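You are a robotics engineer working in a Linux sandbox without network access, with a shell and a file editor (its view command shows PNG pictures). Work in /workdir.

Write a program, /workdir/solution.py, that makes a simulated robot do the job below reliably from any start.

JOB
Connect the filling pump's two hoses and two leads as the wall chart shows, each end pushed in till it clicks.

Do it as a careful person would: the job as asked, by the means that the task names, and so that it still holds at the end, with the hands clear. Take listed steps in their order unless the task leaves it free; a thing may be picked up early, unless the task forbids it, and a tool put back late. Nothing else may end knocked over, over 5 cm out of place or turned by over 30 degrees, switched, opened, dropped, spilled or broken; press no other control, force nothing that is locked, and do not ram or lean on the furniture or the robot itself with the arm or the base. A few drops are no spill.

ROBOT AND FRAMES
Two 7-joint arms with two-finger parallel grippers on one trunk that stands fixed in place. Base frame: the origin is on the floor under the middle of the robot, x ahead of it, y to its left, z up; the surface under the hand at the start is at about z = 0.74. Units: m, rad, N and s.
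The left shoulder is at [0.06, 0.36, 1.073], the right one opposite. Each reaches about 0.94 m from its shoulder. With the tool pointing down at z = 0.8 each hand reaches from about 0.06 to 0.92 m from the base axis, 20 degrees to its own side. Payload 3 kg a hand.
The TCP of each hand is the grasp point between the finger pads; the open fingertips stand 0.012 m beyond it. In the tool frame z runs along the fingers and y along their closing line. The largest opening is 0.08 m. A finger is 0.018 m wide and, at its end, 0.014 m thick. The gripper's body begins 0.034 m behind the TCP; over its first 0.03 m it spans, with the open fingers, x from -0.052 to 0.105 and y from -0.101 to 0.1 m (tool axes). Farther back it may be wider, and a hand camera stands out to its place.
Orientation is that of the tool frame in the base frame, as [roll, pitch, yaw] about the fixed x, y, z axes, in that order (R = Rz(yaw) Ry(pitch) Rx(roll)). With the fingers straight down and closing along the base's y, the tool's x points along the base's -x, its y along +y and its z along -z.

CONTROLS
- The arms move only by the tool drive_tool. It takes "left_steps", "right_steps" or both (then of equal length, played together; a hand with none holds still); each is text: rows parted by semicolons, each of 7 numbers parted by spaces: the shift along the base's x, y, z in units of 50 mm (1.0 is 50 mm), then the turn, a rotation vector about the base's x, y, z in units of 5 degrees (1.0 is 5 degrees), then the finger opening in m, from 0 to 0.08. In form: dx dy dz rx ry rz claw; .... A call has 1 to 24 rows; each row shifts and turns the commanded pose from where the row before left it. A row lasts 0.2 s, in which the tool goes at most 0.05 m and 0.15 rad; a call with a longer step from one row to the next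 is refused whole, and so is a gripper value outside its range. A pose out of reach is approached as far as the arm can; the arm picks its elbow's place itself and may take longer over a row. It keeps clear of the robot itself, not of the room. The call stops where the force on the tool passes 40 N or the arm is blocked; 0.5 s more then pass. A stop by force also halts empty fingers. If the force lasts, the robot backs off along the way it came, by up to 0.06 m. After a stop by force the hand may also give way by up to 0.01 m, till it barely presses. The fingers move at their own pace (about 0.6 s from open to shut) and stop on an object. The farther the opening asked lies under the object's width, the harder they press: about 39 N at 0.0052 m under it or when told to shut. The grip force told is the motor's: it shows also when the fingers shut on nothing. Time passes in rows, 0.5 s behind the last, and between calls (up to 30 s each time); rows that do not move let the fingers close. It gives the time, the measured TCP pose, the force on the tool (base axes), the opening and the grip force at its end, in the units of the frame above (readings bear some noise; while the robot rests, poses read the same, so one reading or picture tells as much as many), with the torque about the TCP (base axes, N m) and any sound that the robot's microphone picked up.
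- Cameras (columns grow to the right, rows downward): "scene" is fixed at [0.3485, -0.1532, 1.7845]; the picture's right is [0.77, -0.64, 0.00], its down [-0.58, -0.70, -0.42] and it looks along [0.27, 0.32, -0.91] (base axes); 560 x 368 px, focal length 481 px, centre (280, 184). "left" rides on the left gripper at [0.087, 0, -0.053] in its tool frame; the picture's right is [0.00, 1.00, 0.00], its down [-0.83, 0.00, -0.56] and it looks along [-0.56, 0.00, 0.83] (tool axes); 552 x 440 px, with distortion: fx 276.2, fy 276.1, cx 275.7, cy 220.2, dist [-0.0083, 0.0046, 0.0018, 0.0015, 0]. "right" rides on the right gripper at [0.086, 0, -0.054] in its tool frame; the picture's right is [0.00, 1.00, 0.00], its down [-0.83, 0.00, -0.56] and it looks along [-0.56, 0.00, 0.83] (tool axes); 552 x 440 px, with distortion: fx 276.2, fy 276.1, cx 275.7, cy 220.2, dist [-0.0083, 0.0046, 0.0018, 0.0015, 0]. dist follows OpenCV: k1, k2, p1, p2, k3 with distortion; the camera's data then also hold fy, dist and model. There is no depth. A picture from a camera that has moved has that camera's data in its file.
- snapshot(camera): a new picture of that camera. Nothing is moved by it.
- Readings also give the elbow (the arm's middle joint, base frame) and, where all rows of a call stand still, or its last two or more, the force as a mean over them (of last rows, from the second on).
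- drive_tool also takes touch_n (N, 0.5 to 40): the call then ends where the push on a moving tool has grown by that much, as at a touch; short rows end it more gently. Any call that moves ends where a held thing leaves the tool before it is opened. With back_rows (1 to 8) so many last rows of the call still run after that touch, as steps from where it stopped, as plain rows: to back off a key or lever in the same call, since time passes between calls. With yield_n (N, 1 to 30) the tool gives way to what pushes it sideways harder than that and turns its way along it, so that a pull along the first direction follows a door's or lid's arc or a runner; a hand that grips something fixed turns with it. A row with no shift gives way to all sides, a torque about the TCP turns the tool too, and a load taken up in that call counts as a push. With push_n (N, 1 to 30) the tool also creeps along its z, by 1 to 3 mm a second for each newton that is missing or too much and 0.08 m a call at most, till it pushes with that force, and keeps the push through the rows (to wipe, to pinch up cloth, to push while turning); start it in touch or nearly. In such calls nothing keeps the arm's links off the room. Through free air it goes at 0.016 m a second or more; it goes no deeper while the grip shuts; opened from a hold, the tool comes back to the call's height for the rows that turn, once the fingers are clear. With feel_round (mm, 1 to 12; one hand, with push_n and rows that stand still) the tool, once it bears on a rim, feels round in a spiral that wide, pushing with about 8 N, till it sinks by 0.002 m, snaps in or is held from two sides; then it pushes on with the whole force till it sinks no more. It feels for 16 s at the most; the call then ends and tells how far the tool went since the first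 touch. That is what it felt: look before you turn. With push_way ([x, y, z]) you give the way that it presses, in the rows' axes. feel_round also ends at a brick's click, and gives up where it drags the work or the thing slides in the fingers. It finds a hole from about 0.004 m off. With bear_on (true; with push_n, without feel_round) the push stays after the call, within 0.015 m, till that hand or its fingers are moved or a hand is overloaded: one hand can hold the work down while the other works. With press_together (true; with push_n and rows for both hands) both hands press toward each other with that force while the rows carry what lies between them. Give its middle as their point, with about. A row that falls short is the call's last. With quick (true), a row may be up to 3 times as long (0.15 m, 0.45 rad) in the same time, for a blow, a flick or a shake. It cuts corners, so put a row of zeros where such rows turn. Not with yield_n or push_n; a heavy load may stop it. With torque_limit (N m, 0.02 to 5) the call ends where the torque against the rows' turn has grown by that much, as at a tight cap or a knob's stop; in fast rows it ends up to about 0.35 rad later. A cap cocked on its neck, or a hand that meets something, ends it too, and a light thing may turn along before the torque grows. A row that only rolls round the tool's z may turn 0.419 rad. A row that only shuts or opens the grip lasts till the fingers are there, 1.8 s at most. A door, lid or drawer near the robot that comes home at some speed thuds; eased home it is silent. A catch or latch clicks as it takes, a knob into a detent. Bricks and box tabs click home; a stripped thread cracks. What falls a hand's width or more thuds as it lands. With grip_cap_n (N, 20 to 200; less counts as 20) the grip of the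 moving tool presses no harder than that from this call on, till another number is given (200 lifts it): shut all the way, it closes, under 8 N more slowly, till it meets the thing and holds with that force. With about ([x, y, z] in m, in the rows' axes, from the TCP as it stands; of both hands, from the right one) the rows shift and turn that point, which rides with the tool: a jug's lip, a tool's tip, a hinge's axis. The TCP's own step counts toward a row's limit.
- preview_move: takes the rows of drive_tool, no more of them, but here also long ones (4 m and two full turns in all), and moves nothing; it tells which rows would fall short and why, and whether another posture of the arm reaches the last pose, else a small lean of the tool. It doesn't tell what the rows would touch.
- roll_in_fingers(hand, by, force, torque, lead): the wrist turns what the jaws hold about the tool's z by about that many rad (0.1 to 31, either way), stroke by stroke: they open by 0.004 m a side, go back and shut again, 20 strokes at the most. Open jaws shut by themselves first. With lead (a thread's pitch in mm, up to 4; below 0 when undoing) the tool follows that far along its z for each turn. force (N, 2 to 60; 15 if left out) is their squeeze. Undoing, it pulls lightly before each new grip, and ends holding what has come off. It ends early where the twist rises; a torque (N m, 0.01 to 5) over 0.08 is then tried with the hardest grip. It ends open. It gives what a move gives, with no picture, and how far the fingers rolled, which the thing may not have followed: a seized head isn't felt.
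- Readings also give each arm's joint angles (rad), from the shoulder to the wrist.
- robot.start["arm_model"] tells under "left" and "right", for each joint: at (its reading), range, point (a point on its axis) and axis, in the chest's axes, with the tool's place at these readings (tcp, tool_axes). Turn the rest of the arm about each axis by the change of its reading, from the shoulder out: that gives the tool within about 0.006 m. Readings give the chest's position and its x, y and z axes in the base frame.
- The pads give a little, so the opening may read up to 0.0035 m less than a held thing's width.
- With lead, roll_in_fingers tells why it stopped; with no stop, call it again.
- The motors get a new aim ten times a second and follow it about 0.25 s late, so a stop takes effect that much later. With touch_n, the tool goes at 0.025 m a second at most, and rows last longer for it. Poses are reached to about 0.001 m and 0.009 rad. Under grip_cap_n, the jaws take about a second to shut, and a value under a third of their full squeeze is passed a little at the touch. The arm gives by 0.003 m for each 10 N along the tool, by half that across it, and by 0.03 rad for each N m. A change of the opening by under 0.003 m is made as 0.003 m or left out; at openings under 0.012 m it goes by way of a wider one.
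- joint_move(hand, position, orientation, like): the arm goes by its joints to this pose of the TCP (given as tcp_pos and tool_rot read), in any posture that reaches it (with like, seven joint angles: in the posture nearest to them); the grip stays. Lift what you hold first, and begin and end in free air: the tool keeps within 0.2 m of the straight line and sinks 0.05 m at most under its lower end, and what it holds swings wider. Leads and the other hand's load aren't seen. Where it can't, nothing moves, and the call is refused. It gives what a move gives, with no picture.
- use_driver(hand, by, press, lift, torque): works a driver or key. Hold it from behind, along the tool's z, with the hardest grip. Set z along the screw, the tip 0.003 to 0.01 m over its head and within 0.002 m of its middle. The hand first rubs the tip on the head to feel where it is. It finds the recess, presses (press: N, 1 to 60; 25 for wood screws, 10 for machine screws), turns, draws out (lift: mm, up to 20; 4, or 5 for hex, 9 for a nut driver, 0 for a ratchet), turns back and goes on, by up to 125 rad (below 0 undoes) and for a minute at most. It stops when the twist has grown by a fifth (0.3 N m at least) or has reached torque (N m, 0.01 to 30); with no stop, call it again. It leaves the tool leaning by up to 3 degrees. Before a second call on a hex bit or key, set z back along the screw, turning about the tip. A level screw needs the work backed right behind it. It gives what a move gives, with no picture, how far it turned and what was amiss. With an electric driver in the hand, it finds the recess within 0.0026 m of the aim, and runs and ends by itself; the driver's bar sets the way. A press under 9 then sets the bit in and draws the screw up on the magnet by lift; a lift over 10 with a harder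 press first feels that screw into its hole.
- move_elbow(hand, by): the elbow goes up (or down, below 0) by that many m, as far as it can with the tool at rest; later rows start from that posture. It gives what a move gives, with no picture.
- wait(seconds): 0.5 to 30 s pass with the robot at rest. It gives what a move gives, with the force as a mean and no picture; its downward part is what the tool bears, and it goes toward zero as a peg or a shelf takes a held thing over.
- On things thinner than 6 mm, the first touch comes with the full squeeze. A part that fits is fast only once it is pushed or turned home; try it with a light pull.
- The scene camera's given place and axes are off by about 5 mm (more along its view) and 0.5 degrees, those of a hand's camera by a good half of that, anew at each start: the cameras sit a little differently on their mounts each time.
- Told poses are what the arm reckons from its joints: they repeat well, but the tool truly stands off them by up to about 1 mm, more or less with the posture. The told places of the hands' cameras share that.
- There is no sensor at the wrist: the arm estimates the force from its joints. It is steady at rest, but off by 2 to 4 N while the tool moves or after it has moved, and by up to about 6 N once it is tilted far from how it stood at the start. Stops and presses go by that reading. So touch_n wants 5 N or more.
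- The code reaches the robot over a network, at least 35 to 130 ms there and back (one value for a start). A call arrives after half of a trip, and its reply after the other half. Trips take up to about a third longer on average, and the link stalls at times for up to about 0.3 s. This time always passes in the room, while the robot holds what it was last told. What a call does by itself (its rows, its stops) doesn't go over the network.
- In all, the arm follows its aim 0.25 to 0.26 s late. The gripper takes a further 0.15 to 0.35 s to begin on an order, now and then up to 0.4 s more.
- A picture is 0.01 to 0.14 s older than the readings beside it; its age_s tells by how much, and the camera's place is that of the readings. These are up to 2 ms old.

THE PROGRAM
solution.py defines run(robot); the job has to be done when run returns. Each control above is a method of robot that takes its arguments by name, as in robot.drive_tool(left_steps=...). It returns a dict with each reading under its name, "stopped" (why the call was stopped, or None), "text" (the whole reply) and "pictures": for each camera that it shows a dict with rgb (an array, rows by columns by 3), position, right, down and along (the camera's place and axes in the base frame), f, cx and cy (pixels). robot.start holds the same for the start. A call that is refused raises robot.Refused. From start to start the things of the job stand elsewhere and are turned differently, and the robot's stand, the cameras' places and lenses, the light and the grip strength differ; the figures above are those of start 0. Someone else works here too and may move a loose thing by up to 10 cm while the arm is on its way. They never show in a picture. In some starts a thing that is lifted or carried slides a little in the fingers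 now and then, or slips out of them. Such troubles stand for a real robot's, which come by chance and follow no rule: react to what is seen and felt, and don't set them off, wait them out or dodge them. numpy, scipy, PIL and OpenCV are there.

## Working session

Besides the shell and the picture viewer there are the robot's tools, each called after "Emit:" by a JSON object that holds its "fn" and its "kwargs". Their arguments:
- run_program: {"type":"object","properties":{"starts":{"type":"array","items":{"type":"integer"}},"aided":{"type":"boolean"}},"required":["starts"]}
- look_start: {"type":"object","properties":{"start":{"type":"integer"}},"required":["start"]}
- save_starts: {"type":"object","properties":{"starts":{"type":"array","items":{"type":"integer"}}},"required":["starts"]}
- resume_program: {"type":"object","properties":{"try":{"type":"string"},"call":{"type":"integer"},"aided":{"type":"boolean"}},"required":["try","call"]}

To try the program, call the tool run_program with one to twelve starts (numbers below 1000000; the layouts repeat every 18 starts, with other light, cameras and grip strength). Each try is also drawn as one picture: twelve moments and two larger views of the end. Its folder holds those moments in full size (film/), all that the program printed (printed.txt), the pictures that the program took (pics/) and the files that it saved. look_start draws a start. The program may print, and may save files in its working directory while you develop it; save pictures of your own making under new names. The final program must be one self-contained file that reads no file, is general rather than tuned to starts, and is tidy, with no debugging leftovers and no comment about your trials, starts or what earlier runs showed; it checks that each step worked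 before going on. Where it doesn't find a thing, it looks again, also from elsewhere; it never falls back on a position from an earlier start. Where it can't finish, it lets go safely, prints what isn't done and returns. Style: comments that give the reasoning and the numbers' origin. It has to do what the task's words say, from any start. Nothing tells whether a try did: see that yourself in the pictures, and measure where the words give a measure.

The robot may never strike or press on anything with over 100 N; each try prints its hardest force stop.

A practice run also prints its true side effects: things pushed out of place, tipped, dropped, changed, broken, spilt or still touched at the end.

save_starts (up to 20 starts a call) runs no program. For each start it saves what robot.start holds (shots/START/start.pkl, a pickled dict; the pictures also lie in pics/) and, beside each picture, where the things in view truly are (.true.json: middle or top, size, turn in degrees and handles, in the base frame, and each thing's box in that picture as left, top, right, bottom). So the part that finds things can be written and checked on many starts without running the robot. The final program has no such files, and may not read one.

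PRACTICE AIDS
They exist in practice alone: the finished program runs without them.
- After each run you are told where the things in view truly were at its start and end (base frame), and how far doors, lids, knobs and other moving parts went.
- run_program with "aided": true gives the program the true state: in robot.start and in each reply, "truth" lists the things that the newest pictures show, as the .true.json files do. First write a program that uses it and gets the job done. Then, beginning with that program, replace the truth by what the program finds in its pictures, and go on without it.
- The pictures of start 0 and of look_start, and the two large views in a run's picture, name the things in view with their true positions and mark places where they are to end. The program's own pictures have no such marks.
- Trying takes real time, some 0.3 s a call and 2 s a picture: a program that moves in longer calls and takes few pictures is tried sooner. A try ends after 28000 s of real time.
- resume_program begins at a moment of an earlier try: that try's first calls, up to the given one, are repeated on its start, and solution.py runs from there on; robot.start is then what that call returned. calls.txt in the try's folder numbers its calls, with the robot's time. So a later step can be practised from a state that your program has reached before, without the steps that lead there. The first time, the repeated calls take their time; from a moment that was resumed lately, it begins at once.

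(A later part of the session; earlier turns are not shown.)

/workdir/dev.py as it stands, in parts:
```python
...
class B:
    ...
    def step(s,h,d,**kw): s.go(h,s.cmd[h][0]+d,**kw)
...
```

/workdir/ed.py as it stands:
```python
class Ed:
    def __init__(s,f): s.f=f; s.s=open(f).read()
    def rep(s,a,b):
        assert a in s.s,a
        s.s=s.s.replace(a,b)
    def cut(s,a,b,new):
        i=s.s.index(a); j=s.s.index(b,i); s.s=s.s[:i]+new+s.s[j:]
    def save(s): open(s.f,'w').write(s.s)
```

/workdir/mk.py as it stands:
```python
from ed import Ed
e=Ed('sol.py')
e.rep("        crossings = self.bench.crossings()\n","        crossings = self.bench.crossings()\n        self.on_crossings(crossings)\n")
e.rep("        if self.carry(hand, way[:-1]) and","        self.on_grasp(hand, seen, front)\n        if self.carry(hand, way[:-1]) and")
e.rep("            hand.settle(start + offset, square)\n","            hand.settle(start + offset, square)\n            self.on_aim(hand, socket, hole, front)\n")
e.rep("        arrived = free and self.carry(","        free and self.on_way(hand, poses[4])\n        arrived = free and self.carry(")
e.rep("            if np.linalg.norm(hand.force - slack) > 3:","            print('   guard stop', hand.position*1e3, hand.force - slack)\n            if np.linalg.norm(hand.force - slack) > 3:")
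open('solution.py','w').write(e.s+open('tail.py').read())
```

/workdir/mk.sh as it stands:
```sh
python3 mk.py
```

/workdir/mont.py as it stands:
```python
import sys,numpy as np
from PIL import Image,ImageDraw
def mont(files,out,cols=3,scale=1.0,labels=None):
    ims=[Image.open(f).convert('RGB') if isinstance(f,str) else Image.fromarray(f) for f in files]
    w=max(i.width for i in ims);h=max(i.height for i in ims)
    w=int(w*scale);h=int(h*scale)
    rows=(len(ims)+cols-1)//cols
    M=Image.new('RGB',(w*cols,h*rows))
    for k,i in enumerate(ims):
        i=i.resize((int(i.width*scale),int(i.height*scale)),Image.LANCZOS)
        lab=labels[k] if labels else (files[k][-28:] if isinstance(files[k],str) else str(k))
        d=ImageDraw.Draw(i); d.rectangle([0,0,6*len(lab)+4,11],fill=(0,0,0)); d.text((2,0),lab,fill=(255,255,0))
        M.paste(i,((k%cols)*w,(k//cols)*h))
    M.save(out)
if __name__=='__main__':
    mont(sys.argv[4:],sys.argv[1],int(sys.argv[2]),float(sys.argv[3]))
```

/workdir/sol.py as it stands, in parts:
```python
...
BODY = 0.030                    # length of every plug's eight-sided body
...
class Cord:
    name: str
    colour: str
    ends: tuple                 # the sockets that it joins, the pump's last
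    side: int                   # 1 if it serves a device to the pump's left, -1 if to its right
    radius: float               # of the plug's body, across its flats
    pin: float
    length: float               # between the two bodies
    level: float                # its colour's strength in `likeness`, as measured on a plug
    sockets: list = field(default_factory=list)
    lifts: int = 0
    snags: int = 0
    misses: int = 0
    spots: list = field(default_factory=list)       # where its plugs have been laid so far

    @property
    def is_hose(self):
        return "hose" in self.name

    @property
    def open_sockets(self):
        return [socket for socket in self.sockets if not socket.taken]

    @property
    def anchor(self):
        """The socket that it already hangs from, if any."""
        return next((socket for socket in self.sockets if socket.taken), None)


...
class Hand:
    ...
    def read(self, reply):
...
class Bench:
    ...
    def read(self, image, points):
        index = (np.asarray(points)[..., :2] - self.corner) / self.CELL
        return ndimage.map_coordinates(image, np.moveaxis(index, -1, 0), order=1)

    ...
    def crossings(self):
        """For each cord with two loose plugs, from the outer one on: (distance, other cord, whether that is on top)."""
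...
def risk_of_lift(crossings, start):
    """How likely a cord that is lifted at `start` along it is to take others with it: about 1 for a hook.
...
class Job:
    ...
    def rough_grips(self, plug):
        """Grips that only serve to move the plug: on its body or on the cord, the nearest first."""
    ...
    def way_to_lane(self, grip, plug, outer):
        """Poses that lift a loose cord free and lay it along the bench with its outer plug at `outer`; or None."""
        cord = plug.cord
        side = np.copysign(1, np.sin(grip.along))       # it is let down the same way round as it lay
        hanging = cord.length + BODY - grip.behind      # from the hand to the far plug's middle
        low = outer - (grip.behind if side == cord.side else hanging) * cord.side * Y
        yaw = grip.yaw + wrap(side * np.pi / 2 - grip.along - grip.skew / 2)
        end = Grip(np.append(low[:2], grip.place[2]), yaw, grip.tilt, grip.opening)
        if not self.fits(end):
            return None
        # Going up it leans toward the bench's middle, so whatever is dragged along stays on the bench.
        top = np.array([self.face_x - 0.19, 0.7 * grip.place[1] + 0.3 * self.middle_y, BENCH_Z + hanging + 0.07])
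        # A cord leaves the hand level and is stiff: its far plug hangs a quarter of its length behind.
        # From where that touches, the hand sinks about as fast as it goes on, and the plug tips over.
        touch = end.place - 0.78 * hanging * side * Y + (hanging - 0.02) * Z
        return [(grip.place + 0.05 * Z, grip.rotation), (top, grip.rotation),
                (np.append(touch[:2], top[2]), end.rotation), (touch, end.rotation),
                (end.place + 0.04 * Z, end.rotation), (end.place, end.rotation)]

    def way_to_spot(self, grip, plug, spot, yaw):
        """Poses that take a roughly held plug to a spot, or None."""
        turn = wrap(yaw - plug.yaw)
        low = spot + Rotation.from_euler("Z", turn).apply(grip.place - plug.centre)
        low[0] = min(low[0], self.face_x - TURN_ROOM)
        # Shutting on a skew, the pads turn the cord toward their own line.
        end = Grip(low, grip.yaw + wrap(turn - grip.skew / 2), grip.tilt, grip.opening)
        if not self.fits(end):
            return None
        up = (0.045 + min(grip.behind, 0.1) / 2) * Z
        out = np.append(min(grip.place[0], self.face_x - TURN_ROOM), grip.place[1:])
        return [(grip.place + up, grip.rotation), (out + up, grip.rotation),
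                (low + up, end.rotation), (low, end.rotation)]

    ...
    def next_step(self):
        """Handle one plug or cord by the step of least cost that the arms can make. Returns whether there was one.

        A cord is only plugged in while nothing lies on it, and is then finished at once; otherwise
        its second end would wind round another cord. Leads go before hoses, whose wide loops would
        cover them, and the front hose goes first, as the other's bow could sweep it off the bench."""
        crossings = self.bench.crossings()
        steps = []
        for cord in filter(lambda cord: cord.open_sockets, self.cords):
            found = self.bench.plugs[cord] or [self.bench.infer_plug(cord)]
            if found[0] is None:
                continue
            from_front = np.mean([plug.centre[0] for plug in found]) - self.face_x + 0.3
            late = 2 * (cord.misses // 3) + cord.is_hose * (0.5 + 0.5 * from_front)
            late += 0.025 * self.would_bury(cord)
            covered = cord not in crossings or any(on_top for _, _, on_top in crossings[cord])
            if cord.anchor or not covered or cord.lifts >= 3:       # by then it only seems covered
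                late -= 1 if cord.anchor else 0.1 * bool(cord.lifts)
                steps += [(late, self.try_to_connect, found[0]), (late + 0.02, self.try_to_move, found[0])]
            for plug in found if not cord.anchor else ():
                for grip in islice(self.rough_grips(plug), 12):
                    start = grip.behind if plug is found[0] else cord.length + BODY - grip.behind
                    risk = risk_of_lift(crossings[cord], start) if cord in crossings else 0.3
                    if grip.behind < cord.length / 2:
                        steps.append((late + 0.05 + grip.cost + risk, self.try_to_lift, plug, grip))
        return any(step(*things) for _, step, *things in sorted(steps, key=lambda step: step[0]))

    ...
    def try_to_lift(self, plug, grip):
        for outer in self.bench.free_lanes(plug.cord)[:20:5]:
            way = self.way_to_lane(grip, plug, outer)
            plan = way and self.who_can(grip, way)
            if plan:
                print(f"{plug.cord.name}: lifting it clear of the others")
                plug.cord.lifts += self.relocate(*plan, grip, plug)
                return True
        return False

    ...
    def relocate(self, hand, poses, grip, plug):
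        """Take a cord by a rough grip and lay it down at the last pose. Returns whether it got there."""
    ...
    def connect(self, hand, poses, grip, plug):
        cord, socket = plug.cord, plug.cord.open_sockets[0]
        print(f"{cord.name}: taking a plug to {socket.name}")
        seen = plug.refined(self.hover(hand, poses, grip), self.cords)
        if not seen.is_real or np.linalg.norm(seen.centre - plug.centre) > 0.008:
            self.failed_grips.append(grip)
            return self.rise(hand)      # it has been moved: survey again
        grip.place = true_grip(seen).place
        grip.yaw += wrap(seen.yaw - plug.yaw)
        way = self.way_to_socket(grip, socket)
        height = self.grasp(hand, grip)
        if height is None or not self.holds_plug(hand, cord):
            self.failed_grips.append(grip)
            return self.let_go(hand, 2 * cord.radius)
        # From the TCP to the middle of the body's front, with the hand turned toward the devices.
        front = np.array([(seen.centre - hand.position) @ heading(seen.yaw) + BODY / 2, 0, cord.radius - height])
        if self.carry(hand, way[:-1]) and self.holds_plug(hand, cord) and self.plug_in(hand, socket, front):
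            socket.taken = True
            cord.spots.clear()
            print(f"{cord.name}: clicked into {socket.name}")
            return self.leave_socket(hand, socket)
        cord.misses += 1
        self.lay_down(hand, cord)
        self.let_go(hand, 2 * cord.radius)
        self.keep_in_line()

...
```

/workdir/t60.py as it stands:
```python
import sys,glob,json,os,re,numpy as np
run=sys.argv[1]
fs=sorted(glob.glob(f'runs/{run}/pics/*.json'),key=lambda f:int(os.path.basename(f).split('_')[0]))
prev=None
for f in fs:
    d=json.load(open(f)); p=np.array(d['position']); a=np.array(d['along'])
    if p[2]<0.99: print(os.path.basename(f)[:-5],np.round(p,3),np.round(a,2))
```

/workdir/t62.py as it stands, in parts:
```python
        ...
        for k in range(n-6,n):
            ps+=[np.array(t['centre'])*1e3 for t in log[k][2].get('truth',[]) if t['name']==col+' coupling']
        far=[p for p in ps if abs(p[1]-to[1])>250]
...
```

```bash
cd /workdir && python3 - <<'EOF'
from ed import Ed
e=Ed('sol.py')
e.cut("        # A cord leaves the hand level and is stiff","    def way_to_spot",'''        # A cord leaves the hand level and is stiff: its far plug hangs a quarter of its length behind.
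        # From where that touches, the hand sinks about as fast as it goes on, and the plug tips over.
        descent = [end.place - 0.8 * hanging * side * Y + (hanging - 0.02) * Z]
        if cord.is_hose:
            # A hose comes down like a rod. Sinking so early, it would push its plug ahead, which then
            # veers aside by up to 6 cm, off the bench perhaps. Drawn along first, it stays in line.
            descent.append(end.place - 0.2 * hanging * side * Y + 0.64 * (hanging - 0.02) * Z)
        laying = [np.append(descent[0][:2], top[2]), *descent, end.place + 0.04 * Z, end.place]
        return ([(place, grip.rotation) for place in (grip.place + 0.05 * Z, top)]
                + [(place, end.rotation) for place in laying])

''')
e.save()
EOF
grep -n "def way_to_lane" -A 26 sol.py | tail -14
sed -e 's/(\\w+) hose: lifting/(\\w+) lead: lifting/' -e "s/' coupling'/' plug'/" -e 's/>250/>170/' -e 's/^for r in sorted.*/for r in []:/' t62.py > t64.py && python3 t64.py 22
python3 t60.py 032_start4333 | awk '$4+0<0.81 && $4+0>0.7' | sed -n '5,16p'
```

```text
1240-        # From where that touches, the hand sinks about as fast as it goes on, and the plug tips over.
1241-        descent = [end.place - 0.8 * hanging * side * Y + (hanging - 0.02) * Z]
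1242-        if cord.is_hose:
1243-            # A hose comes down like a rod. Sinking so early, it would push its plug ahead, which then
1244-            # veers aside by up to 6 cm, off the bench perhaps. Drawn along first, it stays in line.
1245-            descent.append(end.place - 0.2 * hanging * side * Y + 0.64 * (hanging - 0.02) * Z)
1246-        laying = [np.append(descent[0][:2], top[2]), *descent, end.place + 0.04 * Z, end.place]
1247-        return ([(place, grip.rotation) for place in (grip.place + 0.05 * Z, top)]
1248-                + [(place, end.rotation) for place in laying])
1249-
1250-    def way_to_spot(self, grip, plug, spot, yaw):
1251-        """Poses that take a roughly held plug to a spot, or None."""
1252-        turn = wrap(yaw - plug.yaw)
1253-        low = spot + Rotation.from_euler("Z", turn).apply(grip.place - plug.centre)
28 far x - lane: mean 0 sd 17 [-29. -26. -25. -19. -13. -11. -11. -11.] [13. 26. 26. 29. 38.]
320_left [0.608 0.396 0.798] [-0.2   0.88 -0.44]
329_left [0.561 0.364 0.781] [ 0.9   0.   -0.44]
408_left [0.556 0.226 0.799] [ 0.38  0.82 -0.44]
418_left [0.562 0.362 0.781] [ 0.9   0.   -0.43]
456_left [0.442 0.333 0.798] [-0.08  0.9  -0.43]
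466_left [0.556 0.49  0.78 ] [ 0.9   0.   -0.44]
488_left [0.457 0.187 0.798] [-0.07 -0.9  -0.44]
497_left [0.558 0.185 0.779] [ 0.9   0.   -0.44]
558_left [0.482 0.138 0.798] [-0.02  0.9  -0.43]
568_left [0.556 0.126 0.779] [ 0.9   0.   -0.43]
626_left [0.557 0.354 0.799] [-0.2   0.88 -0.44]
635_left [0.562 0.361 0.782] [ 0.9  -0.   -0.44]
```

```bash
cd /workdir && python3 t60.py 032_start4333 | awk '{gsub(/\[|\]/,""); if ($4<0.81) print $1,$2,$3,$4}' | sed -n '5,12p' | tr '\n' '|'; P=runs/032_start4333/pics; F=$(python3 t60.py 032_start4333 | awk '{gsub(/\[|\]/,""); if ($4<0.81) print $1}' | sed -n '5,10p;17,18p' | sed "s#^#$P/#;s#\$#.png#"); python3 mont.py v/d.png 4 0.6 $F
```

```text
193_left 0.576 0.397 0.799|203_left 0.562 0.362 0.781|320_left 0.608 0.396 0.798|329_left 0.561 0.364 0.781|408_left 0.556 0.226 0.799|418_left 0.562 0.362 0.781|456_left 0.442 0.333 0.798|466_left 0.556 0.49 0.78|
```

View /workdir/v/d.png

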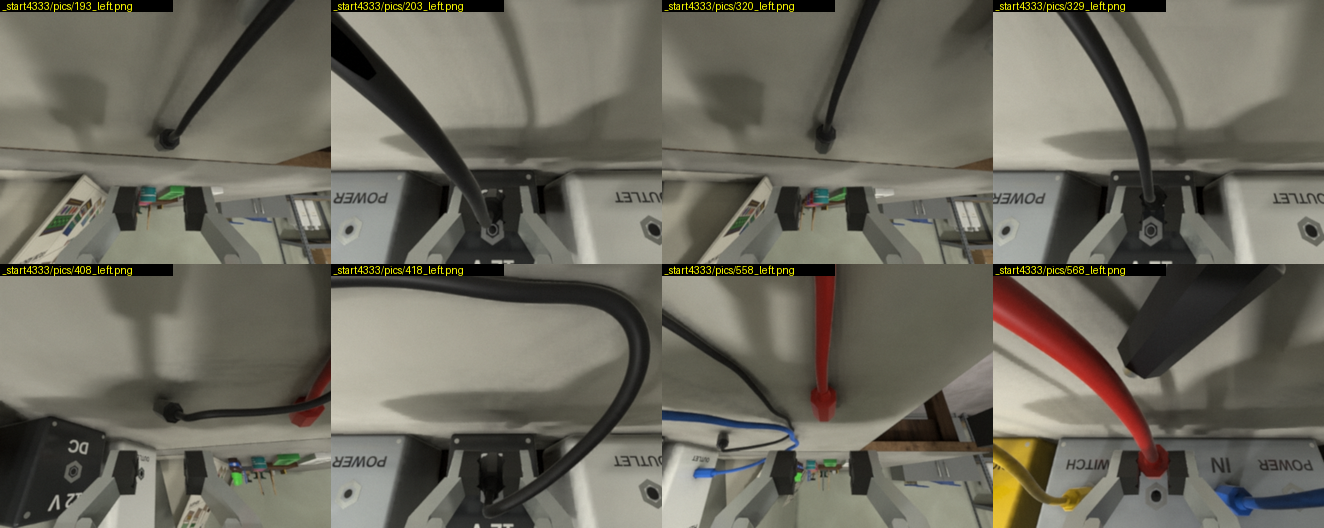

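```bash
cd /workdir && python3 - <<'EOF'
from ed import Ed
e=Ed('sol.py')
e.rep("    misses: int = 0\n","    misses: int = 0\n    arched: bool = False        # its first plug missed the socket, and it hasn't been lifted since\n")
e.rep("late = 2 * (cord.misses // 3) +","late = 2 * (cord.misses // 5) +")
e.cut("            if cord.anchor or not covered or cord.lifts >= 3:","        return any(step(*things)",'''            # A lead that arches up behind its plug tilts it too much for the socket. In the fingers the plug
            # keeps its roll, and so the arch; hanging from the lead's other end, it is free to fall flat.
            doubt = 0.4 * cord.arched
            if cord.anchor or not covered or cord.lifts >= 3:       # by then it only seems covered
                late -= 1 if cord.anchor else 0.1 * bool(cord.lifts)
                steps += [(late + doubt, self.try_to_connect, found[0]),
                          (late + doubt + 0.02, self.try_to_move, found[0])]
            for plug in found if not cord.anchor else ():
                for grip in islice(self.rough_grips(plug), 12):
                    start = grip.behind if plug is found[0] else cord.length + BODY - grip.behind
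                    risk = risk_of_lift(crossings[cord], start) if cord in crossings else 0.3
                    if grip.behind < cord.length / 2:
                        cost = late + doubt * (plug is found[0]) + 0.05 + grip.cost + risk
                        steps.append((cost, self.try_to_lift, plug, grip))
''')
e.rep("""                plug.cord.lifts += self.relocate(*plan, grip, plug)
""","""                if self.relocate(*plan, grip, plug):
                    plug.cord.lifts += 1
                    plug.cord.arched = False
""")
e.rep("""            socket.taken = True
            cord.spots.clear()
""","""            socket.taken, cord.arched = True, False
            cord.spots.clear()
""")
e.rep("        cord.misses += 1\n","        cord.misses += 1\n        cord.arched = not (cord.is_hose or cord.anchor)\n")
e.save()
EOF
awk 'length>120' sol.py; cp sol.py parts/sol_v9.py; sh mk.sh && python3 -c "import ast;ast.parse(open('solution.py').read())"
```

```text
(no output)
```

Emit:
{"fn": "run_program", "kwargs": {"starts": [4337,4333,206], "aided": true}}

```text
start 4337: the program ran to its end; ended at 701 s after 447 calls; force stops 0; side effects: none; picture: runs/041_start4337/film.png
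truly, at the start (base frame, m): blue hose middle [0.482, 0.12, 0.744]; blue coupling middle [0.497, 0.403, 0.748], turned -166.0 degrees; blue coupling middle [0.467, -0.162, 0.748], turned -124.0 degrees; red hose middle [0.533, 0.06, 0.744]; red coupling middle [0.543, 0.343, 0.748], turned -153.0 degrees; red coupling middle [0.524, -0.223, 0.748], turned -19.0 degrees; black lead middle [0.602, 0.283, 0.743]; black plug middle [0.556, 0.467, 0.746], turned 56.0 degrees; black plug middle [0.649, 0.099, 0.746], turned 43.0 degrees; yellow lead middle [0.596, 0.07, 0.743]; yellow plug middle [0.587, 0.262, 0.746], turned 28.0 degrees; yellow plug middle [0.587, -0.122, 0.746], turned 77.0 degrees; light switch rocker middle [0.833, 0.2, 1.243], turned to 7.0 degrees (shut -7.0, open 7.0); yellow switch box middle [0.717, -0.08, 0.787], turned -88.0 degrees; white supply can middle [0.742, 0.438, 0.838], turned -83.0 degrees; power unit middle [0.728, 0.294, 0.785], turned -85.0 degrees
truly, at the end (base frame, m): blue hose middle [0.585, 0.291, 0.764]; blue coupling middle [0.715, 0.436, 0.79], turned 132.0 degrees; blue coupling middle [0.715, 0.134, 0.79], turned 80.0 degrees; red hose middle [0.585, -0.07, 0.764]; red coupling middle [0.715, 0.076, 0.79], turned 93.0 degrees; red coupling middle [0.715, -0.224, 0.79], turned -56.0 degrees; black lead middle [0.608, 0.245, 0.767]; black plug middle [0.698, 0.288, 0.79], turned 102.0 degrees; black plug middle [0.712, 0.192, 0.79], turned 90.0 degrees; yellow lead middle [0.604, -0.019, 0.767]; yellow plug middle [0.714, 0.018, 0.79], turned -117.0 degrees; yellow plug middle [0.69, -0.081, 0.79], turned -175.0 degrees; tester spray middle [0.376, -0.702, 0.779], turned -90.0 degrees; yellow cloth middle [0.529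, -0.498, 0.758], its own corners [[0.488, -0.56, 0.743], [0.463, -0.434, 0.764], [0.56, -0.522, 0.782], [0.589, -0.623, 0.742]], 27% lying open; white tester jar middle [0.496, -0.732, 0.766], turned -90.0 degrees; teal balm jar middle [0.531, 0.756, 0.757], turned 170.0 degrees
truly, parts that move: light switch rocker turns from -7 (shut) to 7 (open) degrees: 7 at the start, 7 to 7 on the way, 7 at the end
clicks 8 takes 8 lifts 1 snags 0 drags 0 hooks 0 moves 0 rocks 0 aims 12 odd 0 cpu 39 []

start 4333: the program ran to its end; ended at 815 s after 485 calls; force stops 0; side effects: none; picture: runs/041_start4333/film.png
truly, at the start (base frame, m): blue hose middle [0.453, 0.173, 0.744]; blue coupling middle [0.432, 0.456, 0.748], turned -158.0 degrees; blue coupling middle [0.474, -0.109, 0.748], turned -116.0 degrees; red hose middle [0.503, 0.11, 0.744]; red coupling middle [0.525, 0.392, 0.748], turned 31.0 degrees; red coupling middle [0.491, -0.172, 0.748], turned -60.0 degrees; black lead middle [0.527, 0.268, 0.743]; black plug middle [0.51, 0.457, 0.746], turned -151.0 degrees; black plug middle [0.544, 0.078, 0.746], turned 20.0 degrees; yellow lead middle [0.599, 0.005, 0.743]; yellow plug middle [0.641, 0.193, 0.746], turned 21.0 degrees; yellow plug middle [0.557, -0.182, 0.746], turned 57.0 degrees; yellow switch box middle [0.755, -0.032, 0.787], turned -93.0 degrees; power unit middle [0.73, 0.36, 0.785], turned -88.0 degrees; white supply can middle [0.776, 0.49, 0.838], turned -90.0 degrees; nozzle stand middle [0.757, -0.18, 0.853], turned -83.0 degrees
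truly, at the end (base frame, m): blue hose middle [0.586, 0.342, 0.764]; blue coupling middle [0.715, 0.49, 0.79], turned -149.0 degrees; blue coupling middle [0.715, 0.184, 0.79], turned -85.0 degrees; red hose middle [0.587, -0.028, 0.768]; red coupling middle [0.715, 0.126, 0.79], turned -90.0 degrees; red coupling middle [0.715, -0.181, 0.79], turned -90.0 degrees; black lead middle [0.612, 0.309, 0.766]; black plug middle [0.701, 0.361, 0.791], turned 7.0 degrees; black plug middle [0.712, 0.242, 0.79], turned 90.0 degrees; yellow lead middle [0.614, 0.023, 0.768]; yellow plug middle [0.714, 0.068, 0.79], turned 90.0 degrees; yellow plug middle [0.714, -0.031, 0.79], turned 80.0 degrees; tester spray middle [0.376, -0.652, 0.779], turned -90.0 degrees; yellow cloth middle [0.529, -0.448, 0.758], its own corners [[0.488, -0.51, 0.743], [0.463, -0.384, 0.764], [0.56, -0.472, 0.782], [0.589, -0.573, 0.742]], 27% lying open; white tester jar middle [0.496, -0.682, 0.766], turned -90.0 degrees
clicks 8 takes 8 lifts 3 snags 0 drags 0 hooks 0 moves 0 rocks 1 aims 13 odd 0 cpu 34 []

start 206: the program ran to its end; ended at 1040 s after 649 calls; force stops 0; side effects: none; picture: runs/041_start206/film.png
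truly, at the start (base frame, m): blue hose middle [0.49, 0.197, 0.744]; blue coupling middle [0.548, 0.473, 0.748], turned -163.0 degrees; blue coupling middle [0.456, -0.084, 0.748], turned -111.0 degrees; red hose middle [0.535, 0.172, 0.746]; red coupling middle [0.434, 0.431, 0.749], turned -146.0 degrees; red coupling middle [0.563, -0.106, 0.749], turned 1.0 degrees; black lead middle [0.567, 0.23, 0.743]; black plug middle [0.571, 0.42, 0.746], turned 23.0 degrees; black plug middle [0.579, 0.041, 0.746], turned -133.0 degrees; yellow lead middle [0.607, -0.019, 0.743]; yellow plug middle [0.599, 0.173, 0.746], turned 33.0 degrees; yellow plug middle [0.616, -0.211, 0.746], turned 63.0 degrees; white supply can middle [0.763, 0.427, 0.838], turned -90.0 degrees; power unit middle [0.776, 0.31, 0.785], turned -90.0 degrees; yellow switch box middle [0.738, -0.095, 0.787], turned -85.0 degrees; nozzle stand middle [0.774, -0.224, 0.853], turned -90.0 degrees
truly, at the end (base frame, m): blue hose middle [0.584, 0.286, 0.764]; blue coupling middle [0.715, 0.427, 0.79], turned 174.0 degrees; blue coupling middle [0.715, 0.134, 0.79], turned 88.0 degrees; red hose middle [0.583, -0.074, 0.768]; red coupling middle [0.715, 0.076, 0.79], turned 90.0 degrees; red coupling middle [0.715, -0.224, 0.79], turned 89.0 degrees; black lead middle [0.618, 0.261, 0.767]; black plug middle [0.712, 0.31, 0.79], turned -90.0 degrees; black plug middle [0.712, 0.192, 0.79], turned -90.0 degrees; yellow lead middle [0.615, -0.039, 0.767]; yellow plug middle [0.714, 0.018, 0.79], turned 90.0 degrees; yellow plug middle [0.714, -0.096, 0.79], turned -25.0 degrees; tester spray middle [0.376, -0.702, 0.779], turned -90.0 degrees; yellow cloth middle [0.529, -0.498, 0.758], its own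 corners [[0.488, -0.56, 0.743], [0.463, -0.434, 0.764], [0.56, -0.522, 0.782], [0.589, -0.623, 0.742]], 27% lying open; white tester jar middle [0.496, -0.732, 0.766], turned -90.0 degrees; teal balm jar middle [0.531, 0.756, 0.757], turned 170.0 degrees
clicks 8 takes 8 lifts 4 snags 1 drags 0 hooks 0 moves 5 rocks 2 aims 13 odd 0 cpu 58 []
```

```bash
cd /workdir && ls -la sol.py solution.py parts/ && cmp sol.py parts/sol_v9.py && cp sol.py solution.py && python3 -c "import ast;ast.parse(open('solution.py').read())" && wc solution.py && grep -n "open(\|import \|rec\." solution.py | head -30
```

```text
-rw-r--r-- 1 agent agent 84553 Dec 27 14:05 sol.py
-rw-r--r-- 1 agent agent 90237 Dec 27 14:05 solution.py

parts/:
total 672
drwxr-xr-x 2 agent agent  4096 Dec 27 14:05 .
drwxr-xr-x 9 agent agent  4096 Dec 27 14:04 ..
-rw-r--r-- 1 agent agent  1828 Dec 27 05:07 a_view.py
-rw-r--r-- 1 agent agent  1819 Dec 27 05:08 b_calib.py
-rw-r--r-- 1 agent agent  1313 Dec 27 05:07 c_sock.py
-rw-r--r-- 1 agent agent  3806 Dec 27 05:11 d_cord.py
-rw-r--r-- 1 agent agent 51558 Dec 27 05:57 sol_v1.py
-rw-r--r-- 1 agent agent 56241 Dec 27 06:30 sol_v2.py
-rw-r--r-- 1 agent agent 63975 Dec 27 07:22 sol_v3.py
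-rw-r--r-- 1 agent agent 69424 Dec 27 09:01 sol_v4.py
-rw-r--r-- 1 agent agent 76826 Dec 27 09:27 sol_v5.py
-rw-r--r-- 1 agent agent 80576 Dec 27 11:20 sol_v6.py
-rw-r--r-- 1 agent agent 82946 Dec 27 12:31 sol_v7.py
-rw-r--r-- 1 agent agent 83619 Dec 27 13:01 sol_v8.py
-rw-r--r-- 1 agent agent 84553 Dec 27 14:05 sol_v9.py
 1570 10380 84553 solution.py
14:from dataclasses import dataclass, field, replace
15:from itertools import islice, product
17:import cv2
18:import numpy as np
19:from scipy import ndimage, sparse
20:from scipy.optimize import least_squares
21:from scipy.sparse.csgraph import dijkstra
22:from scipy.spatial.transform import Rotation
```

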